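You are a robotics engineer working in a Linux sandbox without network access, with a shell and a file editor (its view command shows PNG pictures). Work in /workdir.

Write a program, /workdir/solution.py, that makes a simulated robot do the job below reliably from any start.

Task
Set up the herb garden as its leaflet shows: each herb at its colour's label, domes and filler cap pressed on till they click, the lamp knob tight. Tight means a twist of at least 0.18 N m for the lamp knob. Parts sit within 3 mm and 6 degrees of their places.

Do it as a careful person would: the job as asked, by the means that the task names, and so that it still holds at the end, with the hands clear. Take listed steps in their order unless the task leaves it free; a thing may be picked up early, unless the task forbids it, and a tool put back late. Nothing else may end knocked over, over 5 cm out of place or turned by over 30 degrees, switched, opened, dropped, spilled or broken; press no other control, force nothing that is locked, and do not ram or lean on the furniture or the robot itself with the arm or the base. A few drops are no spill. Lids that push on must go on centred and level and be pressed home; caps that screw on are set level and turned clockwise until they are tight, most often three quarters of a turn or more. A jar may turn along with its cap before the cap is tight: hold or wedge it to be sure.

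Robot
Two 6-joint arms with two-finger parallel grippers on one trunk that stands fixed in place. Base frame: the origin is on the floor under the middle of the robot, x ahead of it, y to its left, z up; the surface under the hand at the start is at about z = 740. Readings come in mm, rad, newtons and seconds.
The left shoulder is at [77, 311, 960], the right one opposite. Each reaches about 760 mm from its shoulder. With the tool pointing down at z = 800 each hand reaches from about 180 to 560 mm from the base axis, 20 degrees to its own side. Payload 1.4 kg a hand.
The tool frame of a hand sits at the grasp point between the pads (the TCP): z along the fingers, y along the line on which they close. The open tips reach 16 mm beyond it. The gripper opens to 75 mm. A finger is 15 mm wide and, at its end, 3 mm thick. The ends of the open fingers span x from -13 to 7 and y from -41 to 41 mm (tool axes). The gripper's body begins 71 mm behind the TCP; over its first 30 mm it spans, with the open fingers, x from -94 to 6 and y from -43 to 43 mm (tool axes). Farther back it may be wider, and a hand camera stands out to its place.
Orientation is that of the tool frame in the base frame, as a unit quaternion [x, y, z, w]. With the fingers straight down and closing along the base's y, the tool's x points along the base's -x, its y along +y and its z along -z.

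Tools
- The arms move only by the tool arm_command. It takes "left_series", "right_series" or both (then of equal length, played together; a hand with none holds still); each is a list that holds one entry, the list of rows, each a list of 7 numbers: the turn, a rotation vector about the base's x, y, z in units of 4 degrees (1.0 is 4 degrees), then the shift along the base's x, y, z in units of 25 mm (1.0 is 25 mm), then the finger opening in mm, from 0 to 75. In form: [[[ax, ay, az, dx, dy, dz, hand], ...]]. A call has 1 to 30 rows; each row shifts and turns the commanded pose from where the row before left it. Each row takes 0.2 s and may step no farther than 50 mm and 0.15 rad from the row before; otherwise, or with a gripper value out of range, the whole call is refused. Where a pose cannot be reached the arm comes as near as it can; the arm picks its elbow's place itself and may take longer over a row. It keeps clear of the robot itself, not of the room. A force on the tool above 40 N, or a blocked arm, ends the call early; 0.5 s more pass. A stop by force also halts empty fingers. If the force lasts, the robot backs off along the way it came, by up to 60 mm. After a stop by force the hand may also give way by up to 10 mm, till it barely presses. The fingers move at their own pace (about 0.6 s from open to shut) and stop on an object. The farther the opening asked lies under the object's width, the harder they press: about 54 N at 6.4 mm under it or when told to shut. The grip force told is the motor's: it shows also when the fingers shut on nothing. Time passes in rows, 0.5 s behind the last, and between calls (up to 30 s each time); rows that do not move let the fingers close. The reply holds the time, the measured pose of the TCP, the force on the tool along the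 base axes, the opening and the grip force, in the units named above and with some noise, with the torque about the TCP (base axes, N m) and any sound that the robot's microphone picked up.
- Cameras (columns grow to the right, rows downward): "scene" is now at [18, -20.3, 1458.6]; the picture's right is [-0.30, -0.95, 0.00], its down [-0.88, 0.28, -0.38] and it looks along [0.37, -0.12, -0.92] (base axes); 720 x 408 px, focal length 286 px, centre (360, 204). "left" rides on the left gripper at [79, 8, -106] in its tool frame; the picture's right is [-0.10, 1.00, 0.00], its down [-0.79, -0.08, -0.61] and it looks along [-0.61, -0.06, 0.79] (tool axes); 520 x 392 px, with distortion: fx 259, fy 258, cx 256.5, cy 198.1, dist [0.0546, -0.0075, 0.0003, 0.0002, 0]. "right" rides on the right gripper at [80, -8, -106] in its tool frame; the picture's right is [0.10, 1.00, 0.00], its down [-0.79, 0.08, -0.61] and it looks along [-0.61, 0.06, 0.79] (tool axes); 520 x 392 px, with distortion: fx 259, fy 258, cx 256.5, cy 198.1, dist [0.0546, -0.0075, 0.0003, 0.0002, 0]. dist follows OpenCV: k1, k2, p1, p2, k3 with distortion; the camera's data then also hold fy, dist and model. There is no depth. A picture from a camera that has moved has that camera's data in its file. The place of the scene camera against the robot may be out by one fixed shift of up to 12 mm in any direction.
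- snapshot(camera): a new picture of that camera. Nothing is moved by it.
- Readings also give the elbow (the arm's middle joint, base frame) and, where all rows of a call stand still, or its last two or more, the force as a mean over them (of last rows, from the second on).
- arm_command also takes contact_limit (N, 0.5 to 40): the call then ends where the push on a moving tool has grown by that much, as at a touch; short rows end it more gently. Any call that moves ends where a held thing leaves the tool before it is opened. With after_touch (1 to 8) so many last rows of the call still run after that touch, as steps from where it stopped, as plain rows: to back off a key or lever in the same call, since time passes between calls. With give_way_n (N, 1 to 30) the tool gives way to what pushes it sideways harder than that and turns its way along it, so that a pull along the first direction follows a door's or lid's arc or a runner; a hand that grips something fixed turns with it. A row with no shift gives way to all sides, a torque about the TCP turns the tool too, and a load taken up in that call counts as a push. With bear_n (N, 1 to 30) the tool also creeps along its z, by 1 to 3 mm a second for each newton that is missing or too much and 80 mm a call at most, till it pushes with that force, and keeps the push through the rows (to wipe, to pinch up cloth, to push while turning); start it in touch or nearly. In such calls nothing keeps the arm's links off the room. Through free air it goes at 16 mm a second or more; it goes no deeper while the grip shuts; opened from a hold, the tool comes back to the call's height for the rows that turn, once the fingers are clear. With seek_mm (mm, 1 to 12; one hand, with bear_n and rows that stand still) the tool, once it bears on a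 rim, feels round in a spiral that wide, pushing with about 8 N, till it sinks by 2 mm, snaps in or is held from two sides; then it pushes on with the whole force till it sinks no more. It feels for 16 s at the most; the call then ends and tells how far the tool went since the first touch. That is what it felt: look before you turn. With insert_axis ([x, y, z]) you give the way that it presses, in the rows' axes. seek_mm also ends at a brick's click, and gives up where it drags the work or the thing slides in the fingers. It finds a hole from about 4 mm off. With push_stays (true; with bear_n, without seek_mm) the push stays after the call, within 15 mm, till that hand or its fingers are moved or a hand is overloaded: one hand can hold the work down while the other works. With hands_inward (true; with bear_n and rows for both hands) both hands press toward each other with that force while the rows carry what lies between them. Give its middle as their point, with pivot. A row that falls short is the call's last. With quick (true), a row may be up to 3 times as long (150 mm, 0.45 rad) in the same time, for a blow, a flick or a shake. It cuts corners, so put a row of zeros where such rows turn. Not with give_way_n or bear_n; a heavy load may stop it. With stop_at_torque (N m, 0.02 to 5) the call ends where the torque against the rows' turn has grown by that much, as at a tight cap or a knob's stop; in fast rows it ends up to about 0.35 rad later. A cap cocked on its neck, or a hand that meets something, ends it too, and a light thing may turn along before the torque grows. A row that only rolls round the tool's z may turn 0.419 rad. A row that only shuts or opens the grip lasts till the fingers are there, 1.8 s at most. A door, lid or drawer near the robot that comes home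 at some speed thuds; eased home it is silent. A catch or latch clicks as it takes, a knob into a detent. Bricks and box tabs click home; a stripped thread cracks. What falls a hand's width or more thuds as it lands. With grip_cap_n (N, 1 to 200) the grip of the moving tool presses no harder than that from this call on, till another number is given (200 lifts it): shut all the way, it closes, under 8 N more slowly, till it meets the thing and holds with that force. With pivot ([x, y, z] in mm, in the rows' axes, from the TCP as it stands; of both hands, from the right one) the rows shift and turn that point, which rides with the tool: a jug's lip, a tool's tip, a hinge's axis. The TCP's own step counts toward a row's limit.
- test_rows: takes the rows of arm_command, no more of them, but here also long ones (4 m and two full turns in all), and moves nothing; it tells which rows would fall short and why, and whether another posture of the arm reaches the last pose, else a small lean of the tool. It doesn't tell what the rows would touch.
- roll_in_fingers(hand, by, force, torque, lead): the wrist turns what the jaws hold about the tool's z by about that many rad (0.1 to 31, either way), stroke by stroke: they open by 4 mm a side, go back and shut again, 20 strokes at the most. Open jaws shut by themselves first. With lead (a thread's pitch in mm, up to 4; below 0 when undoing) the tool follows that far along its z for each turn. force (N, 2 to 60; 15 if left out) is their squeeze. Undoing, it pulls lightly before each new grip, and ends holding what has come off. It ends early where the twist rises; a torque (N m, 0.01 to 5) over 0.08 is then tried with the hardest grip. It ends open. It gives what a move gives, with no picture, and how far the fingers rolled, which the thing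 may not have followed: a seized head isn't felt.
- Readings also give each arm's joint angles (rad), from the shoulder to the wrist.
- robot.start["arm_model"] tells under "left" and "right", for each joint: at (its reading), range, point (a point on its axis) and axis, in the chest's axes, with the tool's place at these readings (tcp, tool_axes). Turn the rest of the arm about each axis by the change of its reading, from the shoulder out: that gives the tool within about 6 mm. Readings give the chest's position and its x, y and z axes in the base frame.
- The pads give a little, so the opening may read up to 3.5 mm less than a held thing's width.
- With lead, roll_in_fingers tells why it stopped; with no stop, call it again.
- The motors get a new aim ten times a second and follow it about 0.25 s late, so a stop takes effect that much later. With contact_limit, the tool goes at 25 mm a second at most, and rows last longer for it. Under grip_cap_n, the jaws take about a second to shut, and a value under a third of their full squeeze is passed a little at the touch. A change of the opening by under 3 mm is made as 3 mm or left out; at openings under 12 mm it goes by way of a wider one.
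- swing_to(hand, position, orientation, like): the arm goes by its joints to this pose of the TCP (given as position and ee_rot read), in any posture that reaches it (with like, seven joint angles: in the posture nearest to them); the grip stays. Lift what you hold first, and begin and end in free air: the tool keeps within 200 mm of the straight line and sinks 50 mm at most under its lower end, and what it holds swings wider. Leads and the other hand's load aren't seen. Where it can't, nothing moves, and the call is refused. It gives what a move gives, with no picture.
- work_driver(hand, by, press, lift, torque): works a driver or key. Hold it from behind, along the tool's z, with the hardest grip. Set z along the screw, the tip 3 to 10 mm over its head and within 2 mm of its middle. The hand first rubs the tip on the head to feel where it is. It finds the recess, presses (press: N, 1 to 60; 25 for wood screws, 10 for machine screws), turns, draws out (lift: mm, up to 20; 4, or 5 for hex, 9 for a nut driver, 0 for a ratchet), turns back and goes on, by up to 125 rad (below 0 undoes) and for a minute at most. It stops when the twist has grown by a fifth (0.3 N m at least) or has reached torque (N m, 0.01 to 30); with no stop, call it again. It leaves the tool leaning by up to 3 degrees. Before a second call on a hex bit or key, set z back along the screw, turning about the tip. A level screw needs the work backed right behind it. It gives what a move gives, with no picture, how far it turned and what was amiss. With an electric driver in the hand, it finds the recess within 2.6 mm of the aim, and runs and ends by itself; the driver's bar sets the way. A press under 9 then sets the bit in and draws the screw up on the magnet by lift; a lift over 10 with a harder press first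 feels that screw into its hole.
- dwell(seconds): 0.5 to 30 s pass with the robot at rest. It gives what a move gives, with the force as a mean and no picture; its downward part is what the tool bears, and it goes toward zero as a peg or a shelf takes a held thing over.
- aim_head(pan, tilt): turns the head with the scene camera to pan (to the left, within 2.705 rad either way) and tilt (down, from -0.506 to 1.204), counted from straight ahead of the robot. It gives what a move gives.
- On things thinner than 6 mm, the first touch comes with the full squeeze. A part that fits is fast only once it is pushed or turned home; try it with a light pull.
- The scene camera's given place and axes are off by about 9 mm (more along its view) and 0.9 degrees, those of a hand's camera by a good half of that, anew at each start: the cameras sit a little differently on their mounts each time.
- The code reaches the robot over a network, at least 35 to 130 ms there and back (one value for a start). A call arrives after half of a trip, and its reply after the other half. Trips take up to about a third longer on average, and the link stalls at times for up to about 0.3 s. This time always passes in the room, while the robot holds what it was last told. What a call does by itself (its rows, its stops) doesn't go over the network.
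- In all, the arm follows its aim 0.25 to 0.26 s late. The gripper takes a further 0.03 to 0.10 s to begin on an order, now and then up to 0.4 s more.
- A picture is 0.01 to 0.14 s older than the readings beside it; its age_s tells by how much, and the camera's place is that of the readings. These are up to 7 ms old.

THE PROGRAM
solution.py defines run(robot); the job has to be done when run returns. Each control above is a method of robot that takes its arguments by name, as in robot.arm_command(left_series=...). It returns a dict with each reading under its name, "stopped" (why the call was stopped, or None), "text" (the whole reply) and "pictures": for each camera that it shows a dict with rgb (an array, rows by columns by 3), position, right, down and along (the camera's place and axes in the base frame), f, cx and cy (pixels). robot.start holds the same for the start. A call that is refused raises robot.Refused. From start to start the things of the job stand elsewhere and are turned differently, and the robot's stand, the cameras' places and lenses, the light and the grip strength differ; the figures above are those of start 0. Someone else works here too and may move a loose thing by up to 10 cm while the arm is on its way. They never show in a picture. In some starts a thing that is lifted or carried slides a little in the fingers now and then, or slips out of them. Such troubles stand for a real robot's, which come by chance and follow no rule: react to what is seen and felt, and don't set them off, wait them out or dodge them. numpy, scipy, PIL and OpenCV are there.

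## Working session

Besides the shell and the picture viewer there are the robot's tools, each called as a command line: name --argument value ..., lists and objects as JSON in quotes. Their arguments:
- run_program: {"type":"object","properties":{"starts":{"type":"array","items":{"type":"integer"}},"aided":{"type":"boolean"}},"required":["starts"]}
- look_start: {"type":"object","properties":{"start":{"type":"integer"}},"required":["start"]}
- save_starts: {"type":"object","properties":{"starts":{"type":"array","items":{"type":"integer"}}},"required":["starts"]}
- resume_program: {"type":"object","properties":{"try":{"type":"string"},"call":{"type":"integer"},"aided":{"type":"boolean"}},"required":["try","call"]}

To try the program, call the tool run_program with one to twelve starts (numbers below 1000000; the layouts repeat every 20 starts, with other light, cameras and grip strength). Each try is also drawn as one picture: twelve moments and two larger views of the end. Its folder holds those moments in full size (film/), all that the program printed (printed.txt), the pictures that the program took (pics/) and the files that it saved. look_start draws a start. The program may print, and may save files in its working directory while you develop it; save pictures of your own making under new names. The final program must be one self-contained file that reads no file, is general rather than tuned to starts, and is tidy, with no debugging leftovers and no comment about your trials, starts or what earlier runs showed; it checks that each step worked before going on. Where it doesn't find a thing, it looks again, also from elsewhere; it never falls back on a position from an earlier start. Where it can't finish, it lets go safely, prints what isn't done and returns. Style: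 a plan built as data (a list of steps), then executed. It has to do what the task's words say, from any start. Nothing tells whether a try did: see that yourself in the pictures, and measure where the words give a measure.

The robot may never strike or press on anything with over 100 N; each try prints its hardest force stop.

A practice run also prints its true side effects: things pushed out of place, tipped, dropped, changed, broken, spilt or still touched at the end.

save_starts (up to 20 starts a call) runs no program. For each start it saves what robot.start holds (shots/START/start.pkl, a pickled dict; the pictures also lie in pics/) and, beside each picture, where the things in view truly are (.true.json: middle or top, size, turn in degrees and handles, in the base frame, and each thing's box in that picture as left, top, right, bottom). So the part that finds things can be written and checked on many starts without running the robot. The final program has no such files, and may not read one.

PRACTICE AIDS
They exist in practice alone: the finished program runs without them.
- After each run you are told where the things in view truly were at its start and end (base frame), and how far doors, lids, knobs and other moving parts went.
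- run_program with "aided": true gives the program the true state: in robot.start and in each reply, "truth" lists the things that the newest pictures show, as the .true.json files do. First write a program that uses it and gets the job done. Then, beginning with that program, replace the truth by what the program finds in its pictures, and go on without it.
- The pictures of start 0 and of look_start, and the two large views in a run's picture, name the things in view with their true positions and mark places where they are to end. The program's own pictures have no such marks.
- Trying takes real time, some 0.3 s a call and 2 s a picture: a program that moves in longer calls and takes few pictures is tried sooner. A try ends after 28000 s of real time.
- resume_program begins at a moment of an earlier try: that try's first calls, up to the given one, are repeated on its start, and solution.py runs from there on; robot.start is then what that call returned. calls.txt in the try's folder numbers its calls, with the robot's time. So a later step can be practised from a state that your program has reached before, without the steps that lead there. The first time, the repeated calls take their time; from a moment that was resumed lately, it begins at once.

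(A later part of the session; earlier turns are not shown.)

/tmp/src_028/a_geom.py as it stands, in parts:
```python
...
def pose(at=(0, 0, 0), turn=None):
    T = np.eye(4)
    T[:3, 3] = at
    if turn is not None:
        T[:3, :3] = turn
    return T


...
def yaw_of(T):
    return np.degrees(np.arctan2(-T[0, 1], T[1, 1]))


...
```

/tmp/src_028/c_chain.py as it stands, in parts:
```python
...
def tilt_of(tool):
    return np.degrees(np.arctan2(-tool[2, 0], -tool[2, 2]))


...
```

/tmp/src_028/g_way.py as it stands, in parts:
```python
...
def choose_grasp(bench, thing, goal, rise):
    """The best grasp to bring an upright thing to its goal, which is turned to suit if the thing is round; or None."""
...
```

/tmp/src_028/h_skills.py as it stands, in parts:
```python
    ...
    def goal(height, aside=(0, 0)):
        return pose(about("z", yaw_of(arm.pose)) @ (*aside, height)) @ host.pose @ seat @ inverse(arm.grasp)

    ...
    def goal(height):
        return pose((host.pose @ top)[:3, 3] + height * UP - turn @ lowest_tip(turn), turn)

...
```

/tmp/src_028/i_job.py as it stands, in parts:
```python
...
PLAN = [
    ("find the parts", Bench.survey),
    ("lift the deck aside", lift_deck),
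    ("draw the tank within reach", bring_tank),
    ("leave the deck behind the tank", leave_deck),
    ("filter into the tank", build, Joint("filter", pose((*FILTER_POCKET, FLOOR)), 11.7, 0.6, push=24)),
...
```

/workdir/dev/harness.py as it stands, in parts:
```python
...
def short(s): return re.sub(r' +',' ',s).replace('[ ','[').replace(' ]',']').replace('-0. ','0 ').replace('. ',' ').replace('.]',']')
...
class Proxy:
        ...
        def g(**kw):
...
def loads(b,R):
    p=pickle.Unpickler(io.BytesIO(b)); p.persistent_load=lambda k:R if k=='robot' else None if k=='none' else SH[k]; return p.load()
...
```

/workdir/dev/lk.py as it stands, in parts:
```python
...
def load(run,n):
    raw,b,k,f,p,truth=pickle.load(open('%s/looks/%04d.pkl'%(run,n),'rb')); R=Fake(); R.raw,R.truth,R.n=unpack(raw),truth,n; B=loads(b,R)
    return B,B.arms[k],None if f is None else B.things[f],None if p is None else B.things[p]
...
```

```bash
cd /workdir; cat src/h_skills.py src/h_trouble.py
```

```text
from g_way import *

# ---------------------------------------------------------------- handling parts

DRAG = 3.0                                                # N that it takes to slide the empty tank
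PECKS = np.array([(0, 0), (1, 0), (-1, 0), (0, 1), (0, -1), (2, 0), (-2, 0), (1, 1), (-1, -1), (1, -1), (-1, 1), (3, 0), (-3, 0)]) * (1.7, 1.2)
TIGHT = 0.3                                               # N m, well over what is asked: the reading is rough


def downward(forces):
    return np.outer(forces, [0, 0, -1, 0, 0, 0])


def behold(bench, arm, thing, least=0.3):
    """Looks at a thing, which has to be there; twice if it shows badly."""
    for _ in range(2):
        share, count = share_of(bench.look(arm, thing), bench.group(thing))
        if share >= least or (arm.held and count < 40):
            return
        arm.play([], 3)
    thing.lost = not thing.host and bool(thing.kind.count)
    raise Trouble(f"the {thing.name} is not where it was")


def servo(bench, arm, goal, focus, within, point=TIP, looks=3):
    """Moves and looks by turns till that point of the tool is at its place; goal() follows what is seen."""
    for done in range(1, looks + 3):
        was = focus.pose
        arm.settle(goal(), within, point=point, tries=2)
        behold(bench, arm, focus, 0 if focus.shape.clear else 0.2)
        if apart(was, focus.pose) > 10:
            raise Trouble(f"the {focus.name} has moved")
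        miss = carry(arm.pose, point) - carry(goal(), point)
        spare = 0 if done < looks else 2 if done < looks + 2 else 6
        if np.hypot(*miss[:2]) < within + 0.3 + spare and abs(miss[2]) < 1 + within + spare:
            return
    raise Trouble(f"the {arm.side} hand does not get to the {focus.name}")


def take(bench, thing, choose, lift=24, blind=False):
    """Picks a thing up by the grasp that choose() gives, and chooses anew if the thing has moved meanwhile."""
    for _ in range(4):
        grasp, planned = choose(), thing.pose
        if not grasp:
            raise Trouble(f"no hand can bring the {thing.name} to its place")
        arm, tool = grasp.arm, grasp.tool
        only(bench, arm)
        arm.opening = grasp.width + 16
        over = carry(planned, thing.shape.points)[:, 2].max() - carry(planned @ tool, TIP)[2] + 10
        back = pose(over * UP if over < 70 else about("z", yaw_of(planned @ tool)) @ (-45, 0, 10))
        travel(bench, arm, back @ planned @ tool)
        bench.look(arm) if blind else behold(bench, arm, thing)
        if apart(planned, thing.pose) < 15:
            break
    arm.settle(back @ thing.pose @ tool, 2.5, tries=2)
    servo(bench, arm, lambda: thing.pose @ tool, thing, 1.2)
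    arm.fingers(0, thing.kind.squeeze)
    if abs(arm.width - grasp.width) > 4.5:
        thing.lost = True
        raise Trouble(f"the fingers missed the {thing.name}")
    for focus in (thing, None):
        closing = arm.pose[:3, 1]
        thing.pose = pose(closing * (closing @ carry(arm.pose, PAD) - closing @ carry(thing.pose @ tool, PAD))) @ thing.pose
        if focus:
            bench.look(arm, focus)
    arm.held, arm.grasp, arm.span, thing.taken_at = thing, inverse(arm.pose) @ thing.pose, grasp.width, thing.pose
    bench.hush()
    arm.glide(arm.line(raised(arm.pose, lift), 6))
    return grasp


def let_go(arm):
    """Opens the fingers a little and draws them up."""
    arm.held = None
    arm.fingers(min(arm.width + 11, 75))
    arm.glide(arm.leaning(arm.line(raised(arm.pose, 25), 8)))


def put_down(bench, arm, place):
    """Sets the held part on the mat, or into its stand."""
    part = arm.held
    if part.stand and np.allclose(place[:3, 3], part.stand.pose[:3, 3], atol=5):
        insert(bench, arm, part.stand, pose(turn=(inverse(part.stand.pose) @ place)[:3, :3]), part.stand.kind.height, 0.6, 3)
    else:
        travel(bench, arm, raised(place, 12) @ inverse(arm.grasp))
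        for height in (4, 4, -1.5):
            bench.look(arm)
            arm.follow(arm.leaning(arm.line(raised(place, height) @ inverse(arm.grasp), 4)))
    part.lost = not part.upright or place[2, 3] > bench.level + 5
    part.pose = part.pose if part.lost else lying(part.pose, bench.level)
    let_go(arm)
    if not part.lost:
        behold(bench, arm, part)


def insert(bench, arm, host, seat, depth, within, push):
    """Brings the held part into its seat on the host, which it enters from so many mm above."""
    part = arm.held

    def goal(height, aside=(0, 0)):
        return pose(about("z", yaw_of(arm.pose)) @ (*aside, height)) @ host.pose @ seat @ inverse(arm.grasp)

    def height():
        return part.pose[2, 3] - (host.pose @ seat)[2, 3]

    for _ in range(3):
        was = host.pose
        travel(bench, arm, goal(depth + 12))
        behold(bench, arm, host)
        if apart(was, host.pose) < 15:
            break
    for aside in PECKS:
        servo(bench, arm, lambda: goal(depth + 3, aside), host, within, arm.grasp[:3, 3])
        arm.follow(arm.line(goal(max(depth - 6, -1), aside), 3))
        bench.look(arm, host)
        if height() < depth - 3:
            break
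        arm.glide(arm.line(goal(depth + 3, aside), 4))
    else:
        raise Trouble(f"the {part.name} does not go in")
    for load in (load for load in (0, 3, 6, 9, 13, 18, 24) if load <= push):
        if height() < 1.2:
            break
        way = arm.line(goal(-1.5), 5)
        arm.follow(way + way[-1:], downward([0] * len(way) + [load]))
        bench.look(arm, host)
    arm.follow([raised(arm.pose, -0.5)] * 2)


def press(bench, arm, part, host, force):
    """Presses on a part with the shut fingertips, harder and harder, till it clicks or the force is reached."""
    top = part.pose @ pose(part.kind.height * UP)
    turn = arm.leaning([pose(top[:3, 3] + 50 * UP, pointing(np.clip(yaw_of(arm.pose), -45, 45), 6))])[0][:3, :3]
    top = inverse(host.pose) @ top

    def goal(height):
        return pose((host.pose @ top)[:3, 3] + height * UP - turn @ lowest_tip(turn), turn)

    only(bench, arm)
    travel(bench, arm, goal(14))
    arm.fingers(0, 10)
    servo(bench, arm, lambda: goal(6), host, 1.2)
    arm.follow(arm.line(goal(-1), 3), rest=0)
    load = 0
    with contextlib.suppress(Stopped):
        while load < force and not bench.clicked() and (goal(0) - arm.pose)[2, 3] < 4 + load / 6:
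            load += 4
            arm.follow([goal(-2)] * 2, downward([load - 2, load]))
            print("   pressed", load, arm.force, between(goal(0), arm.pose)[:3], bench.clicked())
        arm.follow([goal(-2)] * 3, downward(load * np.array([0.6, 0.3, 0])), rest=0)
    arm.follow(arm.leaning([goal(5), goal(15), goal(25)]))


def draw_tank(bench, goal):
    """Draws the empty tank over the mat by its front wall."""
    tank = bench.one("tank")
    arm = take(bench, tank, lambda: choose_grasp(bench, tank, goal, 30), lift=2).arm
    tool = inverse(arm.grasp)
    for _ in range(7):
        step = between(tank.pose, goal)
        if np.hypot(*step[:2]) < 7:
            break
        way = arm.line(raised(nudged(goal, -step * [1, 1, 0, 0, 0, 1] * max(0, 1 - 70 / np.hypot(*step[:2]))), 2) @ tool, 10)
        arm.follow(way, [np.r_[DRAG * unit(step[:2]), 0, 0, 0, 0]] * len(way))
        bench.look(arm)
    arm.follow(arm.line(lying(tank.pose, bench.level) @ inverse(arm.grasp), 4))
    tank.pose = lying(tank.pose, bench.level)
    let_go(arm)
    behold(bench, arm, tank)
    park(bench, arm)


def push_tank(bench, goal):
    """Pushes the tank away over the mat, with the back of an open finger flat on its front wall."""
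    tank = bench.one("tank")
    arm = bench.nearest(tank.middle)
    turn = about("y", -9) @ pointing(-90 * arm.sign, 0)
    tool = pose((-TANK[0], 0, 50) - turn @ (-8, 42.5 * arm.sign, 0), turn)
    only(bench, arm)
    arm.opening, load = 75, 2.5 * DRAG
    travel(bench, arm, tank.pose @ pose((-25, 0, 0)) @ tool)
    bench.look(arm, tank)
    servo(bench, arm, lambda: tank.pose @ pose((-6, 0, 0)) @ tool, tank, 1.5)
    for _ in range(16):
        step = between(tank.pose, goal) * [1, 1, 0, 0, 0, 1]
        left = step[:3] @ tank.pose[:3, 0]
        if left < 14:
            break
        aim = nudged(tank.pose, step * min(0.5, 30 / left))
        way = arm.line(aim @ tool, 5)
        arm.follow(way, [np.r_[load * tank.pose[:3, 0], 0, 0, 0]] * len(way))
        short = (aim @ tool - arm.pose)[:3, 3] @ tank.pose[:3, 0]
        load = np.clip(load + 0.1 * short, 0, 12)
        move(bench.group(tank), aim @ pose((-short, 0, 0)) @ inverse(tank.pose))
        if share_of(bench.look(arm, tank), bench.group(tank))[0] < 0.4:
            break
        print("   pushed", round(left), round(short), round(load, 1), between(tank.pose, goal) * np.repeat([1, 57.3], 3))
    arm.follow(arm.line(tank.pose @ pose((-30, 0, 0)) @ tool, 6))
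    bench.look(arm, tank)
    park(bench, arm)


def screw(bench, knob):
    """Turns the knob clockwise, stroke by stroke, till it is down on the lamp and two strokes in a row end at the torque."""
    lamp, yaws, tilt = knob.host, np.arange(120, -121, -6), 30

    def hold(yaw):
        axis = knob.pose @ pose(turn=about("z", -yaw_of(knob.pose)))
        return axis @ gripping(knob.kind.tips, yaw, tilt)

    arm, yaws = max(((arm, yaws[arm.reaches([hold(yaw) for yaw in yaws], 12)]) for arm in bench.arms), key=lambda pair: len(pair[1]))
    if len(yaws) < 6:
        raise Trouble("the knob is out of reach")
    only(bench, arm)
    arm.opening, stops = 42, 0
    travel(bench, arm, raised(hold(yaws[0]), 25))
    bench.look(arm, lamp)
    for stroke in range(60):
        servo(bench, arm, lambda: hold(yaws[0]), lamp, 2, PAD, 2)
        arm.fingers(0, knob.kind.squeeze)
        if abs(arm.width - knob.kind.widths[0]) > 4.5:
            let_go(arm)
            if bench.look(arm, lamp, knob)[knob][0] < 0.3:
                knob.host, knob.lost = None, True
            raise Trouble("the fingers missed the knob")
        try:
            arm.follow([hold(yaw) for yaw in yaws[1:]], downward(np.linspace(1.5, 0, len(yaws) - 1)), stop_at_torque=TIGHT)
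            stops = 0
        except Stopped:
            stops += 1
        print("   stroke", stroke, stops, yaws[0], round(yaw_of(arm.pose)), arm.force, 100 * arm.torque, arm.width, "knob", (inverse(lamp.pose) @ knob.pose)[:3, 3], "lamp", np.degrees(spin_of(lamp.pose)))
        arm.fingers(42)
        if stops or stroke % 3 == 2:
            bench.look(arm, lamp, knob)
        if stops >= 2 and (inverse(lamp.pose) @ knob.pose)[2, 3] < BOSS + 2.5:
            return arm.glide(arm.leaning(arm.line(raised(arm.pose, 35), 8)))
        arm.glide([hold(yaw) for yaw in np.linspace(yaw_of(arm.pose), yaws[0], len(yaws) * 2 // 3)])
    raise Trouble("the knob does not get tight")
from h_skills import *

# ---------------------------------------------------------------- after a trouble


def glance(bench, place, height, aside):
    """A view from so high over a place, turned aside from the arm's own direction: the picture, and what hides things."""
    arm = bench.nearest(place)
    only(bench, arm)
    arm.opening = 75
    yaw = aside + np.degrees(np.arctan2(*(place[:2] - arm.chain.points[0, :2])[::-1]))
    travel(bench, arm, pose(place + height * UP, pointing(yaw, 0)))
    bench.look(arm)
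    return bench.picture, bench.standing() + hand_parts(arm.pose, arm.width)


def rate(thing, T, views, spread):
    """(merit, pose) of a guess at a thing's pose, once it is fitted to some views."""
    guess = Thing(thing.name, T, thing.shape)
    views = [(picture, [guess], screens) for picture, screens in views]
    fit(views, [Freedom([guess], spread)], (5, 4, 3), (3, 2), placed=False)
    merits = []
    for view in views:
        share, count = Outline(*view, True).agreement()[guess]
        merits.append(share * count / (count + 6) + 0.6 * max(likeness(view[0], guess.shape, guess.pose[None], 0)[0], 0.3))
    return np.mean(merits), guess.pose


def guesses(bench, thing, view, place, reach, likely=()):
    """The best (merit, pose) that a view offers for a thing, within reach of a place or at one of the likely poses."""
    relief, poses = Relief(bench), list(likely)
    for stance in thing.kind.stances():
        folds = thing.kind.folds if abs(stance[2, 2]) > 0.9 else 1
        found = search(view[0], thing.shape, folds, raised(stance, bench.level), *np.clip(place[:2] + [[-reach], [reach]], *REGION),
                       1, lambda T: relief.ground(T, thing.shape))
        poses += [T for score, T in found[:3] if score > 0.2]
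    rated = [rate(thing, T, [view], loose(3, 1, 2, 6)) for T in poses]
    twins = [other.middle for other in bench.standing() if other.name == thing.name]
    rated = [(merit, T) for merit, T in rated if all(np.linalg.norm(carry(T, thing.shape.middle) - at) > 15 for at in twins)]
    return sorted(rated, key=lambda pair: -pair[0])[:5]


def seek(bench, thing, likely=()):
    """Looks for a lost thing, from where it was last outward, and makes sure of it from a second side."""
    likely = [thing.pose, *likely] + ([thing.stand.pose] if thing.stand else [])
    last = np.r_[np.clip(thing.middle[:2], *bench.extent), bench.level + 30]
    places = [np.array((x, y, last[2])) for x in np.linspace(*bench.extent[:, 0], 5)[1::2] for y in np.linspace(*bench.extent[:, 1], 9)[1::2]]
    places = [last] + sorted(places, key=lambda place: np.linalg.norm(place - last))
    for k, place in enumerate(places[:1] + places + places[1:]):
        aside = 30 * (-1) ** (k + k // (len(places) + 1))
        view = glance(bench, place, 120, aside)
        rated = guesses(bench, thing, view, place, 150, likely)
        print("  glance", place, [round(float(merit), 2) for merit, _ in rated])
        if rated and rated[0][0] > 0.75:
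            place = carry(rated[0][1], thing.shape.middle)
            second = glance(bench, place, 85, -aside)
            rated += guesses(bench, thing, second, place, 25)
            merit, T = max((rate(thing, T, [view, second], loose(4, 4, 6, 8)) for _, T in rated), key=lambda pair: pair[0])
            print("  second", round(merit, 2), T[:3, 3], round(lean_of(T)))
            if merit > 0.85:
                flat = lean_of(T) < 8 and abs(T[2, 3] - bench.level) < 4
                move(bench.group(thing), (lying(T, bench.level) if flat else T) @ inverse(thing.pose))
                thing.lost = False
                return True
    return False


def rid(bench, arm):
    """Leaves what the arm holds on a free place; failing that, where it was taken from."""
    thing = arm.held
    if thing.name == "tank":
        thing.pose = lying(thing.pose, bench.level)
        return let_go(arm)
    costs, places = free_places(bench, Relief(bench, [thing]), thing, Grasp(arm, inverse(arm.grasp), arm.width), thing.taken_at[:3, :3])
    put_down(bench, arm, places[costs.argmin()] if len(places) and thing.name not in ("deck", "mast") else thing.taken_at)


def recover(bench, keep=None, likely=()):
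    """Frees the hands of all but the thing to keep, and finds what is lost."""
    for arm in bench.arms:
        if arm.held and arm.held is not keep:
            rid(bench, arm)
        if not arm.held and arm.opening == 0:
            let_go(arm)
    for thing in bench.things:
        if thing.lost and not seek(bench, thing, likely):
            if not (thing.shape.clear and likely):
                raise Trouble(f"the {thing.name} is not to be found")
            thing.pose, thing.lost = likely[0], False      # clear plastic doesn't show on the deck: it is felt for


def fetch(bench, thing, goal, rise):
    """Picks a thing up to bring it to the goal, after setting it upright and within reach if need be."""
    for _ in range(5):
        if thing.upright and choose_grasp(bench, thing, goal, rise):
            break
        grasp = take(bench, thing, lambda: choose_turn(bench, thing))
        put_down(bench, grasp.arm, grasp.goal)
        recover(bench)
    return take(bench, thing, lambda: thing.upright and choose_grasp(bench, thing, goal, rise))
```

```bash
cd /workdir; cat src/i_job.py; cat dev/harness.py; cat dev/ed.py dev/st.sh dev/lk.py
```

```text
from h_trouble import *

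# ---------------------------------------------------------------- the job

BEHIND = pose((178, 0, 0))                                # where the deck waits, from the tank


@dataclasses.dataclass
class Joint:
    """How a part goes onto its host. It enters `depth` mm above its seat, aimed to `within` mm, and may be pushed in
    with `push` N while it is held. rest is where it settles under its own weight, if that differs from the seat."""
    part: str
    seat: np.ndarray
    depth: float
    within: float
    push: float = 6
    clicks: bool = False
    host: str = "tank"
    rest: np.ndarray = None


def hold_deck(bench):
    """The arm that holds the deck, which it picks up if need be."""
    deck = bench.one("deck")
    recover(bench, deck)
    holders = [arm for arm in bench.arms if arm.held is deck]
    return holders[0] if holders else fetch(bench, deck, raised(bench.site @ BEHIND, RIM), 0).arm


def lift_deck(bench):
    arm = hold_deck(bench)
    travel(bench, arm, raised(pose((0, arm.sign * 215, 0)) @ bench.site, 25) @ inverse(arm.grasp))


def bring_tank(bench):
    """Changes the tank's place for the deck's, where both hands reach all of it."""
    recover(bench, bench.one("deck"))
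    if apart(bench.one("tank").pose, bench.site) > 15:
        draw_tank(bench, bench.site)
    if apart(bench.one("tank").pose, bench.site) > 20:
        raise Trouble("the tank has not come near enough")


def leave_deck(bench):
    put_down(bench, hold_deck(bench), bench.one("tank").pose @ BEHIND)


def return_tank(bench):
    recover(bench)
    push_tank(bench, bench.home)
    if apart(bench.one("tank").pose, bench.home) > 40:
        raise Trouble("the tank is not back in its place")


def rests_at(part, T):
    miss = inverse(T) @ part.pose
    turned = abs(np.sin(np.radians(yaw_of(miss) * part.kind.folds / 2)))
    return np.linalg.norm(miss[:3, 3]) < 3.5 and lean_of(miss) < 6 and turned < 0.1


def fit_in(bench, part, host, joint):
    """Fetches a part, puts it into its seat and sees that it rests there. Tells which arm did it."""
    grasp = fetch(bench, part, host.pose @ joint.seat, joint.depth + 15)
    arm, turn = grasp.arm, pose(turn=about("z", yaw_of(inverse(host.pose @ joint.seat) @ grasp.goal)))
    if part.name == "deck":
        host.shape = TANK_IN_SHADE
    insert(bench, arm, host, joint.seat @ turn, joint.depth, joint.within, joint.push)
    left_at, rest = part.pose, (joint.seat if joint.rest is None else joint.rest) @ turn
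    part.pose = host.pose @ rest
    let_go(arm)
    share, count = bench.look(arm, host, part)[part]
    print(" placed", part.name, round(share, 2), count, between(host.pose @ rest, part.pose) * np.repeat([1, 57.3], 3))
    if not part.shape.clear and count > 20 and (share < 0.55 or not rests_at(part, host.pose @ rest)):
        part.pose, part.lost = left_at, True
        raise Trouble(f"the {part.name} is not in its place")
    return arm


def build(bench, joint):
    """Builds one part on, unless it is on already."""
    host, rest = bench.one(joint.host), joint.seat if joint.rest is None else joint.rest
    name = bench.herbs[HOLES.index(tuple(rest[:2, 3]))] if joint.part == "plug" else joint.part

    def distance(thing):
        return np.linalg.norm(between(thing.pose, host.pose @ rest)[:2])

    if any(thing.host and distance(thing) < 20 for thing in bench.named(name)):
        return
    recover(bench, likely=[host.pose @ T for T in [rest] + [pose((*hole, rest[2, 3])) for hole in HOLES]])
    part = min((thing for thing in bench.named(name) if not thing.host), key=distance)
    arm = bench.nearest(part.middle) if rests_at(part, host.pose @ rest) else fit_in(bench, part, host, joint)
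    if name == "deck":
        move(bench.group(host), lying(part.pose, bench.level) @ inverse(host.pose))
    part.host, part.pose = host, host.pose @ rest
    try:
        for force in (24, 36):
            if joint.clicks and not bench.clicked():
                press(bench, arm, part, host, force)
    finally:
        part.host = None if joint.clicks and not bench.clicked() else host
    if not part.host:
        rid(bench, take(bench, part, lambda: choose_grasp(bench, part, part.pose, 30), blind=True).arm)
        raise Trouble(f"the {name} does not click")
    bench.hush()


def tighten(bench, joint):
    build(bench, joint)
    recover(bench)
    screw(bench, bench.one(joint.part))


def clear_hands(bench):
    for arm in bench.arms:
        if arm.held:
            rid(bench, arm)
        if arm.opening == 0:
            let_go(arm)
        park(bench, arm)


KNOB = Joint("knob", pose((85.8, 0, 24.4), about("y", 2.3)), 8, 0.5, push=3, host="lamp")
PLAN = [
    ("find the parts", Bench.survey),
    ("lift the deck aside", lift_deck),
    ("draw the tank within reach", bring_tank),
    ("leave the deck behind the tank", leave_deck),
    ("filter into the tank", build, Joint("filter", pose((*FILTER_POCKET, FLOOR)), 11.7, 0.6, push=24)),
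    ("pump into the tank", build, Joint("pump", pose((*PUMP_POCKET, FLOOR)), 10, 0.6, push=13)),
    ("deck onto the tank", build, Joint("deck", pose((0, 0, 51)), 7, 0.6)),
    ("filler cap pressed on", build, Joint("cap", pose((*FILLER, 55)), 8, 0.5, push=0, clicks=True)),
    *[("basket into the deck", build, Joint("basket", pose((*hole, 25)), 38, 1.5)) for hole in HOLES],
    *[("herb at its label", build, Joint("plug", pose((*hole, 28.7)), 44, 1.2, push=3)) for hole in HOLES],
    *[("dome pressed on", build, Joint("dome", pose((*hole, 65.8)), 7, 0.6, push=0, clicks=True)) for hole in HOLES],
    ("mast into its socket", build, Joint("mast", pose((*SOCKET, 12)), 44, 0.5, push=24)),
    ("lamp onto the mast", build, Joint("lamp", pose((0, 0, 147.6)), 18, 0.5, rest=pose((-1.3, 0, 143.2), about("y", -3.3)))),
    ("knob onto its screw", build, KNOB),
    ("knob tight", tighten, KNOB),
    ("garden back to the tank's place", return_tank),
]


def attempt(bench, words, action, *arguments):
    """Does one step; after a trouble the step begins again from how things then stand."""
    for _ in range(6):
        try:
            action(bench, *arguments)
            return True
        except (Trouble, bench.robot.Refused) as trouble:
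            print(f"{words}: {trouble}")
    return False


def run(robot):
    bench = Bench(robot)
    undone = [step[0] for step in itertools.dropwhile(lambda step: attempt(bench, *step), PLAN)]
    if not attempt(bench, "hands clear", clear_hands):
        undone.append("hands clear")
    print("not done: " + "; ".join(undone) if undone else "the herb garden is set up")
import sys,os,pickle,time,traceback,io,re; sys.path[:0]=['/workdir/src']
import numpy as np, cv2
import i_job as J
from i_job import *
from vis import draw,frame_of,NAMES
import h_skills,f_bench,h_trouble,g_way
np.set_printoptions(precision=1,suppress=True,linewidth=200)
LOG=None
def short(s): return re.sub(r' +',' ',s).replace('[ ','[').replace(' ]',']').replace('-0. ','0 ').replace('. ',' ').replace('.]',']')
def log(*a): print(*a,file=LOG or sys.stdout,flush=True)
class Proxy:
    def __init__(s,r): s.r=r; s.start=r.start; s.Refused=r.Refused; s.n=0; s.truth=None; s.clock=0
    def __getattr__(s,k):
        f=getattr(s.r,k)
        def g(**kw):
            s.n+=1; rep=f(**kw)
            if rep.get('truth') is not None: s.truth=rep['truth']['things'] if isinstance(rep['truth'],dict) else rep['truth']
            s.clock=rep.get('clock',s.clock)
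            for l in rep['text'].split('\n'):
                if any(w in l.lower() for w in('heard','crack','out of reach','click','thud','snap')): log('  SOUND',s.n,l[:300])
            if rep.get('stopped'): log('  STOP',s.n,rep['stopped'])
            s.last=rep
            return rep
        return g
SH={**{('s',n):k.shape for n,k in KIT.items()},**{('k',n):k for n,k in KIT.items()},('s','shade'):TANK_IN_SHADE}; ID={id(v):k for k,v in SH.items()}
def dumps(B):
    f=io.BytesIO(); p=pickle.Pickler(f); p.persistent_id=lambda o:'robot' if o is B.robot else 'none' if isinstance(o,Picture) else ID.get(id(o)); p.dump(B); return f.getvalue()
def loads(b,R):
    p=pickle.Unpickler(io.BytesIO(b)); p.persistent_load=lambda k:R if k=='robot' else None if k=='none' else SH[k]; return p.load()
def true_of(truth,t,F):
    c=[carry(F,e['centre']) for e in truth or [] if e['name'].startswith(NAMES.get(t.name,'?'))]
    return min(c,key=lambda p:np.linalg.norm(p-t.middle)) if c else None
def pack(raw): return {**{k:v for k,v in raw.items() if k!='rgb'},'rgb':cv2.imencode('.png',np.asarray(raw['rgb']))[1]}
def unpack(raw): return {**raw,'rgb':cv2.imdecode(raw['rgb'],1)}
_look=Bench.look; D=np.repeat([1,57.3],3)
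def look(B,arm,focus=None,placed=None):
    R=B.robot; p0=arm.pose; g0=arm.grasp; f0=focus.pose if focus else None; before=dumps(B)
    sh=_look(B,arm,focus,placed)
    f=sys._getframe(1)
    while f.f_code.co_name in('servo','behold','<lambda>'): f=f.f_back
    s='%d %.0fs %s %s tcp%s y%.0f t%.0f fix%s w%.1f %.2f'%(R.n,R.clock,f.f_code.co_name,arm.side[0],arm.pose[:3,3].round(),yaw_of(arm.pose),np.degrees(np.arcsin(arm.pose[2,0]))*-1,between(p0,arm.pose)*D,arm.width,share_of(sh,B.standing(),100)[0])
    if focus: s+=' | %s %.2f/%d d%s'%(focus.name,*share_of(sh,B.group(focus)),(between(f0,focus.pose)*D)[[0,1,5]])
    part=arm.held or placed
    if part:
        s+=' | %s %.2f/%d'%(part.name,*sh[part])
        if arm.held and np.abs(g0-arm.grasp).max()>1e-4: s+=' SLID%s'%(between(g0,arm.grasp)*D)
        rel=inverse(B.named('tank')[0].pose)@part.pose; s+=' rel%s'%(rel[:3,3])
    for t in (focus,part):
        if t is not None and hasattr(B,'F') and true_of(R.truth,t,B.F) is not None and t.name not in('tank','lamp'): s+=' E:%s%s'%(t.name[:3],t.middle-true_of(R.truth,t,B.F))
    log(short(s))
    if LOG:
        os.makedirs('looks',exist_ok=True)
        ix=lambda t:None if t is None else B.things.index(t)
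        pickle.dump((pack(R.last['pictures'][arm.side]),before,B.arms.index(arm),ix(focus),ix(placed),R.truth),open('looks/%04d.pkl'%R.n,'wb'))
    return sh
Bench.look=look
_snap=Bench.snap
def snap(B,c):
    p=_snap(B,c)
    if LOG and sys._getframe(1).f_code.co_name=='survey':
        os.makedirs('looks',exist_ok=True); pickle.dump((pack(B.robot.last['pictures'][c]),dumps(B),c,B.robot.truth),open('looks/s%04d.pkl'%B.robot.n,'wb'))
    return p
Bench.snap=snap
_print=print
def both(*a,**k):
    log('P',short(' '.join(map(str,a))))
    if LOG and not str(a[0]).startswith(' ') and '(forced)' not in str(a[0]): _print(str(a[0])[:110])
J.print=h_skills.print=f_bench.print=h_trouble.print=g_way.print=both
DROP={}; STEP=[0]
_play=Arm.play
def play(arm,aims,rest=1,**o):
    fs=[]; f=sys._getframe(1)
    while f: fs.append(f.f_code.co_name); f=f.f_back
    if arm.held and STEP[0] in DROP and 'travel' in fs and 'rid' not in fs:
        r=min(DROP.pop(STEP[0]),len(aims)-3); t=arm.held; arm.held=None; w=arm.opening; a0=arm.aim; rows=[]
        for k,aim in enumerate(aims[:r+3]):
            st=between(a0,aim); a0=aim; rows.append([*(np.degrees(st[3:])/4).tolist(),*(st[:3]/25).tolist(),float(w if k<r else min(arm.width+6,75))])
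        arm.aim=a0; arm.read(arm.robot.arm_command(**{arm.side+'_series':[rows]})); _play(arm,[],2)
        t.pose=arm.pose@arm.grasp; t.lost=True; log('DROPPED',t.name,'row',r,'of',len(aims),t.middle)
        raise Trouble(f'(forced) the {t.name} has slipped')
    return _play(arm,aims,rest,**o)
Arm.play=play
_seek=h_trouble.seek
def seek(B,t,likely=()):
    ok=_seek(B,t,likely); tr=true_of(B.robot.truth,t,B.F); log(short('SOUGHT %s %s at %s lean %.0f true %s'%(t.name,ok,t.middle,lean_of(t.pose),tr))); return ok
h_trouble.seek=seek
_turn=h_trouble.choose_turn
def choose_turn(B,t):
    g=_turn(B,t); log(short('TURN %s %s lean %.0f>%.0f tilt %.0f>%.0f yaw %.0f>%.0f w%.0f to %s'%(t.name,g.arm.side[0],lean_of(t.pose),lean_of(g.goal),tilt_of(t.pose@g.tool),tilt_of(g.goal@g.tool),yaw_of(t.pose@g.tool),yaw_of(g.goal@g.tool),g.width,g.goal[:3,3]))); return g
h_trouble.choose_turn=choose_turn
def main(robot,resume=None,first=0,last=99,after=None,before=None,file=None,drops=None):
    global LOG
    LOG=open('log.txt','w'); R=Proxy(robot); t0=time.time()
    try:
        if resume: b,R.n=pickle.load(open(f'/workdir/runs/{resume}/state{file or first}.pkl','rb')); B=loads(b,R)
        else: B=Bench(R); pickle.dump(dict(R.start),open('start.pkl','wb'))
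        if before: before(B)
        DROP.update(drops or {})
        for k,step in list(enumerate(J.PLAN))+[(len(J.PLAN),None)]:
            if k<first: continue
            if k==1: B.F,*q=frame_of([(t.name,t.pose) for t in B.things]); log('survey level %.1f'%B.level,np.array(q),[carry(inverse(B.F),t.pose[:3,3]) for t in B.named('mat')])
            pickle.dump((dumps(B),R.n),open(f'state{k}.pkl','wb')); log('== STEP',k,'call',R.n,step and step[0])
            if k>last or step is None: break
            STEP[0]=k
            if not J.attempt(B,*step):
                both('GAVE UP at %d %s'%(k,step[0]))
                if not drops or k in(1,2,3,6,20,21,22): break
                J.attempt(B,'clear',J.clear_hands); B.things=[t for t in B.things if not t.lost]
                for t in B.things:
                    if not t.upright: t.name='junk'; t.kind=KIT['holder']
        if after: after(B)
        J.attempt(B,'clear',J.clear_hands)
    except Exception: traceback.print_exc(limit=-3,file=sys.stdout); log(traceback.format_exc())
    print('calls',R.n,'clock %.0f real %.0f'%(R.clock,time.time()-t0))
def edit(path,*pairs):
    path='/workdir/'+path; s=open(path).read()
    for a,b in zip(pairs[::2],pairs[1::2]):
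        assert a in s,(path,a)
        s=s.replace(a,b)
    open(path,'w').write(s)
#!/bin/bash
# st.sh RUN_START step [maxlines] [width]
awk -v s="$2" '/^== STEP/{p=($3==s)} p' /workdir/runs/$(printf %03d ${1%_*})_start${1#*_}/log.txt | sed -E 's/ fix\[([^ ]+ [^ ]+ [^ ]+)[^]]*\]/ f[\1]/' | cut -c1-${4:-200} | head -${3:-40}
"""lk.py RUN n... : redo these looks with the present code and draw them (n suffixed with r: raw picture)"""
import sys,glob
from harness import *
from vis import grid
class Fake:
    n=clock=0
    def snapshot(s,camera): s.last=dict(text='',pictures={camera:s.raw}); return s.last
def load(run,n):
    raw,b,k,f,p,truth=pickle.load(open('%s/looks/%04d.pkl'%(run,n),'rb')); R=Fake(); R.raw,R.truth,R.n=unpack(raw),truth,n; B=loads(b,R)
    return B,B.arms[k],None if f is None else B.things[f],None if p is None else B.things[p]
def path(r): return glob.glob('/workdir/runs/%s_start%s'%(r.split('_')[0].zfill(3),r.split('_')[1]))[0]
if __name__=='__main__':
    ims=[]
    for n in sys.argv[2:]:
        B,a,f,p=load(path(sys.argv[1]),int(n.rstrip('r'))); B.look(a,f,p)
        o=Outline(B.picture,B.standing()+[a.held]*bool(a.held),hand_parts(a.pose,a.width),True)
        if n[-1]=='r': o.rows=o.rows[:0]
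        im=draw(o,1.5 if len(sys.argv)<7 else 1); cv2.putText(im,n,(5,25),0,0.9,(0,255,255),2); ims.append(im)
    cv2.imwrite('/workdir/pics/m.png',grid(ims,2 if len(ims)<5 else 3))
```

```bash
cd /workdir; ls runs | cut -c1-3 | sort | uniq -c | tail -12 | tr '\n' ' '; echo; ls runs/028_start22; for d in runs/02[3-8]_start*; do awk -v d=${d#runs/} '/^== STEP/{s=$3} /^DROPPED/{dr=1} /^== STEP/{dr=0} /^P +moved/{ if(!dr) print d, "step",s, $0}' $d/log.txt; done | cut -c1-120 | awk '{n=split($0,a,"["); split(a[n],b," "); if (b[1]^2+b[2]^2>225) print}'
```

```text
      1 017       1 018       1 019       1 020       1 021       1 022       1 023      12 024      12 025       1 026       1 027      12 028 
calls.txt
film
film.png
log.txt
looks
pics
printed.txt
solution.py
start.pkl
state0.pkl
state1.pkl
state2.pkl
state3.pkl
state4.pkl
state5.pkl
state6.pkl
025_start11 step 6 P  moved tank 0.09 [0.6, np.float64(1.0)] [17.3 14.5 0]
025_start13 step 16 P  moved dome 0.0 [0.6, np.float64(0.0), np.float64(0.66)] [-38.6 58.4 0]
025_start4 step 22 P  moved knob 0.01 [0.6, np.float64(0.01), np.float64(0.99)] [55.7 -28.6 0]
025_start6 step 4 P  moved basket 0.02 [0.6, np.float64(0.1), np.float64(0.83)] [-18.7 35.9 -0]
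028_start22 step 6 P  moved deck 0.03 [0.6, 0.98, 0.98] [11 29.2 0]
028_start25 step 19 P  moved dome 0.0 [0.6, 0.0, 0.62] [-21.3 65.8 0]
028_start30 step 17 P  moved dome 0.44 [0.74, 0.62, 0.86] [66.4 53.2 0]
028_start30 step 17 P  moved dome 0.45 [0.75, 0.45, 0.86] [66.4 52.9 0]awk: fatal: cannot open file `runs/026_start5/log.txt' for reading: No such file or directory
awk: fatal: cannot open file `runs/027_start5/log.txt' for reading: No such file or directory
```

```bash
cd /workdir; cat > dev/t51.py <<'E'
import sys,glob
from harness import *
for run in sorted(glob.glob('/workdir/runs/028_start*')):
    b,n=pickle.load(open(run+'/state1.pkl','rb')); B=loads(b,None)
    tank=B.one('tank'); s=run[-2:]+' tank %s deck %s'%(tank.pose[:2,3].round(),B.one('deck').pose[:2,3].round())
    for k in (4,5):
        j=PLAN[k][2]; t=B.one(j.part); g=choose_grasp(B,t,tank.pose@j.seat,j.depth+15)
        s+=' | %s %s %s'%(j.part,t.pose[:2,3].round(),g and (g.arm.side[0],round(tilt_of(g.tool)),round(yaw_of(g.goal@g.tool))))
    print(short(s),B.extent.round().ravel())
E
cd dev; python t51.py
```

```text
20 tank [560 -41] deck [395 -41] | filter [512 190] None | pump [513 264] ('l', 33, 0) [ 327. -356.  659.  285.]
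21 tank [559 -46] deck [394 -42] | filter [517 186] None | pump [519 261] ('l', 30, -1) [ 324. -361.  658.  285.]
22 tank [560 -40] deck [394 -41] | filter [510 190] None | pump [510 265] ('l', 33, 0) [ 326. -356.  658.  285.]
23 tank [560 -41] deck [395 -42] | filter [510 190] None | pump [510 264] ('l', 33, 0) [ 326. -356.  659.  284.]
24 tank [561 -42] deck [396 -43] | filter [511 189] None | pump [510 263] ('l', 30, 0) [ 327. -358.  659.  283.]
25 tank [560 -41] deck [395 -44] | filter [508 189] None | pump [507 263] ('l', 30, 1) [ 326. -357.  659.  284.]
26 tank [560 -39] deck [395 -40] | filter [510 192] None | pump [509 267] ('l', 33, 0) [ 326. -354.  659.  286.]
27 tank [559 -40] deck [394 -40] | filter [511 191] None | pump [512 265] ('l', 33, 0) [ 326. -356.  658.  286.]
28 tank [559 -42] deck [394 -43] | filter [511 189] None | pump [511 263] ('l', 33, 0) [ 326. -357.  658.  283.]
29 tank [559 -42] deck [394 -40] | filter [514 190] None | pump [515 264] ('l', 33, -1) [ 325. -357.  658.  287.]
30 tank [560 -41] deck [395 -40] | filter [514 190] None | pump [514 265] ('l', 33, 0) [ 326. -356.  659.  286.]
31 tank [560 -43] deck [395 -45] | filter [510 188] None | pump [509 262] ('l', 30, 1) [ 326. -359.  659.  282.]
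```

View /workdir/start0/pics/000_scene.png

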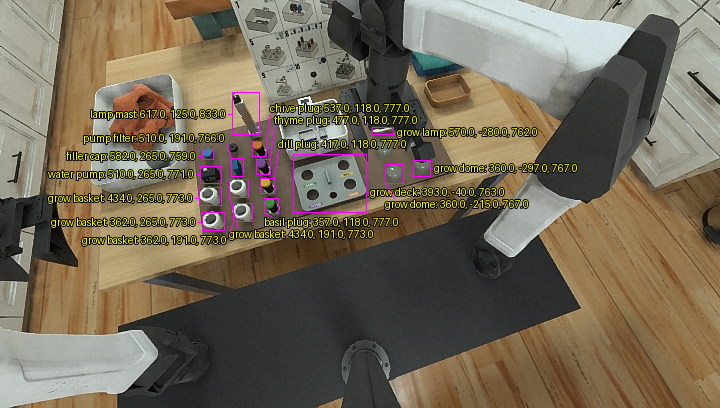

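```bash
cd /workdir; for d in runs/02[458]_start*; do awk -v d=${d#runs/} '/^== STEP/{s=$3} /STOP|slipped/{ if($0 !~ /forced|torque|twist/) print d, "step",s, substr(prev,1,70), "//", substr($0,1,110)} /^[0-9]+ /{prev=$0}' $d/log.txt; done | grep -v "step 23" | head -30; echo; for d in runs/02[458]_start*; do awk -v d=${d#runs/} '/^== STEP/{s=$3} /SLID/{ n=split($0,a,"SLID\\["); split(a[2],b," "); if (b[1]^2+b[2]^2+b[3]^2>9) print d, "step",s, $1,$2,$3, "SLID", b[1],b[2],b[3],b[4],b[5],b[6]}' $d/log.txt; done | head -50
```

```text
024_start17 step 7 271 370s take l tcp[363 192 806] fix[0.1 0.2 -0.1 0.1 -0.1 -0] w39.2 | //   STOP 273 stopped in row 15 (left hand): the held thing left the tool; the commanded pose is now the measured
024_start18 step 18 707 976s insert r tcp[501 -42 910] fix[-0.7 2 5 0.4 -1.1 0.6] w23.8 |  //   STOP 708 stopped in row 21 (right hand): the arm was blocked; the commanded pose is now the measured one
024_start19 step 3 139 199s take l tcp[510 266 785] fix[-0.2 -0.6 0.3 0.1 0 -0.1] w39.5 | //   STOP 141 stopped in row 9 (left hand): the held thing left the tool; the commanded pose is now the measured 
024_start5 step 2 110 180s put_down<clear_hands l tcp[474 67 854] fix[-9.9 -4 -3.1 -0.7  //   STOP 111 stopped in row 25 (left hand): the force on the tool passed its limit at 40 N (the readings are fro
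025_start7 step 21 632 897s take r tcp[554 -279 782] y0 t9 fix[0.5 -0.3 0.6 0 -0.1 -0.1]  //   STOP 634 stopped in row 12 (right hand): the held thing left the tool; the commanded pose is now the measure
025_start7 step 21 632 897s take r tcp[554 -279 782] y0 t9 fix[0.5 -0.3 0.6 0 -0.1 -0.1]  // P lamp onto the mast: the lamp has slipped out of the fingers
028_start25 step 8 213 355s take l tcp[428 189 806] y-15 t18 fix[0.4 -0.1 0.4 0 -0.1 -0]  //   STOP 215 stopped in row 6 (left hand): the held thing left the tool; the commanded pose is now the measured 
028_start25 step 8 213 355s take l tcp[428 189 806] y-15 t18 fix[0.4 -0.1 0.4 0 -0.1 -0]  // P basket into the deck: the basket has slipped out of the fingers
028_start30 step 14 459 767s insert r tcp[372 -86 848] y15 t10 fix[1 -0.2 0.2 0 -0.1 -0] w //   STOP 460 stopped in row 6 (right hand): the held thing left the tool; the commanded pose is now the measured
028_start30 step 14 459 767s insert r tcp[372 -86 848] y15 t10 fix[1 -0.2 0.2 0 -0.1 -0] w // P herb at its label: the chive has slipped out of the fingers
028_start30 step 14 483 802s insert r tcp[370 -87 847] y15 t10 fix[1 -0.6 0.5 0 -0.1 -0.1] //   STOP 484 stopped in row 8 (right hand): the held thing left the tool; the commanded pose is now the measured
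028_start30 step 14 483 802s insert r tcp[370 -87 847] y15 t10 fix[1 -0.6 0.5 0 -0.1 -0.1] // P herb at its label: the chive has slipped out of the fingers

024_start13 step 1 63 108s put_down<make_room SLID 1.8 -0.1 5.8 0 -2.2 -0.1]
024_start13 step 18 679 954s insert SLID -12.9 -0.2 2.6 0.1 -7.1 0.7]
024_start15 step 3 127 192s insert SLID 2.1 -0.4 -2.7 -0.2 0.2 -0.6]
024_start18 step 12 407 582s insert SLID -7.5 -1.8 -1.5 1.1 -11.9 -0.2]
024_start18 step 18 690 949s insert SLID 3.9 0.4 1.8 -0.1 2.3 0.1]
024_start18 step 18 703 968s insert SLID 8.1 -1.1 -3.8 0.7 5.2 0.4]
024_start18 step 18 705 972s insert SLID 8.1 0.3 -5.8 0.2 5.8 0.5]
024_start18 step 18 707 976s insert SLID 24.8 -0.2 -8.7 0.1 15.5 0.5]
024_start19 step 18 651 916s insert SLID 3.4 1.4 9.2 -0.2 -1.7 0.9]
024_start19 step 18 687 964s insert SLID -2.8 -1.3 4.1 0.5 -3 -0]
024_start2 step 2 142 199s insert SLID 3.1 0.4 -1.5 -0.3 6.1 0.6]
024_start2 step 2 146 204s insert SLID -2.9 -0.4 1.2 0.2 -5.4 -0.5]
024_start3 step 10 331 472s insert SLID 0.1 -0.6 3.2 0.9 2.2 -0.2]
024_start3 step 13 430 602s insert SLID -3.8 -1.4 0.5 1.6 -3.9 -0.3]
024_start5 step 1 55 91s draw_tank<make_room SLID -0.6 -1.6 2.9 2.2 -0.2 0.3]
024_start5 step 2 99 164s insert SLID -4.4 -0.1 2.5 0.6 -10.6 -0.1]
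025_start13 step 8 208 334s insert SLID 1.4 -0.2 3.2 0.3 0.5 -0.1]
025_start4 step 14 357 542s insert SLID -2.4 -0.4 2.7 0.5 -3 -0]
025_start4 step 22 659 960s insert SLID 2.3 0.1 3 -0.1 -0.1 0.1]
028_start22 step 3 63 113s put_down SLID 1.7 0.1 3.8 0.1 -1 0.1]
028_start23 step 11 319 479s put_down SLID 3.2 0 0.1 0.1 2.2 0.1]
028_start23 step 12 380 591s insert SLID -3.2 -1.1 -0.7 1.1 -3.1 -0.3]
028_start25 step 6 158 277s insert SLID 1.3 0.2 3.4 -0.1 -1.3 0.2]
028_start26 step 12 414 656s insert SLID 2.3 0 2.9 0 0.7 -0]
028_start30 step 14 459 767s insert SLID 2.1 0 -19.2 0.6 7.6 -0.1]
028_start30 step 14 483 802s insert SLID -4.2 0.4 -21.8 0.1 0.6 -0.2]
```

```bash
cd /workdir; grep -h "^== STEP" -A1 runs/028_start20/log.txt | grep -v "^--" | cut -c1-70 | paste - - | cut -c1-130; dev/st.sh 28_20 1 20 170;  dev/st.sh 28_20 3 20 170; dev/st.sh 28_20 6 20 170
```

```text
== STEP 0 call 0 find the parts	P  view 0.8 [0.2 19.6 5.3 0 -0.9 0.5]
== STEP 1 call 30 lift the deck aside	32 66s take r tcp[388 -44 798] y-0 t32 fix[-0.9 -1.3 -1.1 -0.2 0 -0.1]
== STEP 2 call 39 draw the tank within reach	42 84s take l tcp[495 -31 825] y-90 t26 fix[0.8 2.9 -3.2 0.7 0 0.2] w1
== STEP 3 call 60 leave the deck behind the tank	62 115s put_down r tcp[571 -36 834] y1 t32 fix[-0.6 -0.5 -2.8 -0.1 0.3
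== STEP 4 call 70 filter into the tank	73 138s take l tcp[510 191 814] y-1 t9 fix[1 1.3 0.7 -0.1 0.1 0] w29.8
== STEP 5 call 112 pump into the tank	114 184s take l tcp[510 263 826] y-0 t9 fix[1.3 -1 2.3 -0.4 -0.4 -0] w
== STEP 6 call 144 deck onto the tank	147 228s take r tcp[574 -35 810] y1 t30 fix[-0.8 0 -0.3 0 0.1 -0] w26.
== STEP 7 call 169 filler cap pressed on	172 264s take l tcp[582 263 804] y0 t15 fix[1.2 -0.8 1.6 -0.3 -0.1 0.1
== STEP 8 call 230 basket into the deck	234 353s take l tcp[431 190 833] y-15 t22 fix[0.2 -0.9 2.7 -0.3 -0.3 -
== STEP 9 call 280 basket into the deck	283 442s take l tcp[431 264 828] y-0 t9 fix[-0.3 -0.3 0.9 -0.4 -0.2 0]
== STEP 10 call 302 basket into the deck	304 471s take l tcp[362 262 831] y-0 t13 fix[1 -1.1 2.1 -0.3 -0.4 -0] 
== STEP 11 call 327 basket into the deck	TURN basket l lean 78>3 tilt 25>-50 yaw 35>-131 w41 to [353.9 254.8 74
== STEP 12 call 368 herb at its label	371 583s take r tcp[414 112 836] y45 t21 fix[-0.6 -0.7 -2.5 -0.4 0 -0.
== STEP 13 call 392 herb at its label	395 620s take l tcp[355 118 836] y-15 t9 fix[0 0.1 0.6 0 -0.1 0] w40.1
== STEP 14 call 434 herb at its label	437 697s take l tcp[537 122 867] y-75 t13 fix[-0.4 0.3 0.8 0.2 -0.1 0]
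== STEP 15 call 461 herb at its label	463 733s take l tcp[475 118 838] y-15 t9 fix[-0.4 -0.3 2.5 -0.2 -0.1 -
== STEP 16 call 481 dome pressed on	484 768s take r tcp[438 -216 814] y-0 t9 fix[0.6 -0.7 1.6 0.2 0 -0] w6
== STEP 17 call 520 dome pressed on	524 821s take r tcp[361 -217 817] y15 t10 fix[1.1 -0.5 0.9 0.1 -0.1 0.
== STEP 18 call 556 dome pressed on	560 874s take r tcp[359 -297 815] y0 t9 fix[1.7 0.8 1 0.3 -0.4 -0] w62
== STEP 19 call 613 dome pressed on	617 959s take r tcp[438 -297 812] y0 t9 fix[0.9 1.2 0 0.2 -0.2 0.1] w6
== STEP 20 call 651 mast into its socket	656 1017s take l tcp[565 125 874] y-0 t33 fix[-0.2 0.3 0.7 -0.1 0 -0.1
== STEP 21 call 680 lamp onto the mast	683 1055s take r tcp[549 -280 808] y0 t9 fix[0.6 0.6 0.9 0.3 0.1 -0.1]
== STEP 22 call 708 knob onto its screw	711 1094s take l tcp[580 195 799] y0 t27 fix[0.6 0 1.5 -0.2 -0.1 0.1] 
== STEP 23 call 749 knob tight	752 1162s screw r tcp[482 -42 968] y96 t31 fix[-0.4 0.4 -0.4 -0.4 0.1 
== STEP 24 call 864 garden back to the tank's place	866 1449s push_tank r tcp[266 -47 830] y91 t0 fix[0.4 -0.5 -0.9 -0.2 0
== STEP 25 call 884 None	
== STEP 1 call 30 lift the deck aside
32 66s take r tcp[388 -44 798] y-0 t32 f[-0.9 -1.3 -1.1] w25.7 0.83 | deck 0.98/898 d[0.2 0.3 -0] E:dec[0.3 0 0.5]
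35 69s take r tcp[391 -40 779] y0 t33 f[-0.4 -0.5 -1.1] w25.7 0.84 | deck 0.98/986 d[0.2 0.2 -0] E:dec[0.5 0.2 0.5]
37 70s take r tcp[392 -41 778] y-0 t33 f[0 0.2 0.3] w9.5 0.86 | deck 0.98/969 d[-0.1 0.3 0] E:dec[0.4 0 0.5]
== STEP 3 call 60 leave the deck behind the tank
62 115s put_down r tcp[571 -36 834] y1 t32 f[-0.6 -0.5 -2.8] w9.5 0.88 | deck 0.86/1016 rel[174.6 -1.5 55.5] E:dec[1.5 0.7 0]
64 119s put_down r tcp[571 -37 779] y1 t33 f[-0.6 -0.6 0.1] w9.5 0.79 | deck 0.97/426 rel[175.4 -2 0.8] E:dec[1.1 -0.7 0.3]
66 121s put_down r tcp[572 -37 779] y1 t33 f[0 -1.2 -0.4] w9.5 0.80 | deck 0.98/428 rel[175.7 -2.1 0.7] E:dec[1.3 -0.7 0.2]
70 126s put_down r tcp[577 -33 804] y1 t34 f[0.5 0.2 0.7] w20.5 0.81 | deck 0.98/628 d[0.4 -0.1 -0.4] E:dec[0.6 -0.6 0.5]
== STEP 6 call 144 deck onto the tank
147 228s take r tcp[574 -35 810] y1 t30 f[-0.8 0 -0.3] w26.5 0.75 | deck 0.99/648 d[0 0.2 -0.1] E:dec[0.4 -0.3 0.5]
152 233s take r tcp[575 -34 778] y1 t30 f[0.2 -0.3 -0.3] w26.5 0.83 | deck 0.98/641 d[0.1 0 0] E:dec[0.4 -0.3 0.5]
154 234s take r tcp[574 -35 776] y1 t30 f[0.1 0.1 -0.2] w9.5 0.79 | deck 0.97/609 d[0.1 0.2 0.1] E:dec[0.5 0.3 -0.5]
157 241s insert r tcp[393 -37 854] y1 t29 f[-0.5 0 0] w9.5 0.83 | tank 0.62/150 d[0.2 0.6 -0.3] | deck 0.88/1007 rel[-3 -1.5 77.4] E:dec[0.6 -0.4 -0.1]
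160 243s insert r tcp[395 -36 835] y1 t29 f[-0.2 0.1 -0.4] w9.5 0.89 | tank 0.99/306 d[0.3 0.3 0.1] | deck 0.89/1011 rel[-0.9 -0.3 58.5] E:dec[0.8 0.1 0]
163 245s insert r tcp[396 -35 838] y1 t30 f[0.4 0.3 0.7] w9.5 0.92 | tank 0.97/260 d[-0.1 0 -0] | deck 0.92/1010 rel[0.5 0.6 61.4] E:dec[0.1 -0.1 -0.1]
165 248s insert r tcp[396 -36 828] y1 t30 f[-0.1 0.3 -0.7] w9.5 0.87 | tank 0.98/347 d[0 0.2 -0.2] | deck 0.96/1011 rel[0.2 -0.8 51] E:dec[0.8 0.9 -0.5]
169 252s fit_in r tcp[399 -34 855] y0 t31 f[0 0.1 0.5] w20.5 0.90 | tank 0.94/33 d[-0.5 -0.6 0.3] | deck 0.99/683 rel[0.5 0.1 50.9] E:dec[0.6 1.1 0.4]
P  placed deck 0.99 683 [0.5 0.1 -0.1 -0.1 -0.1 -0.4]
```

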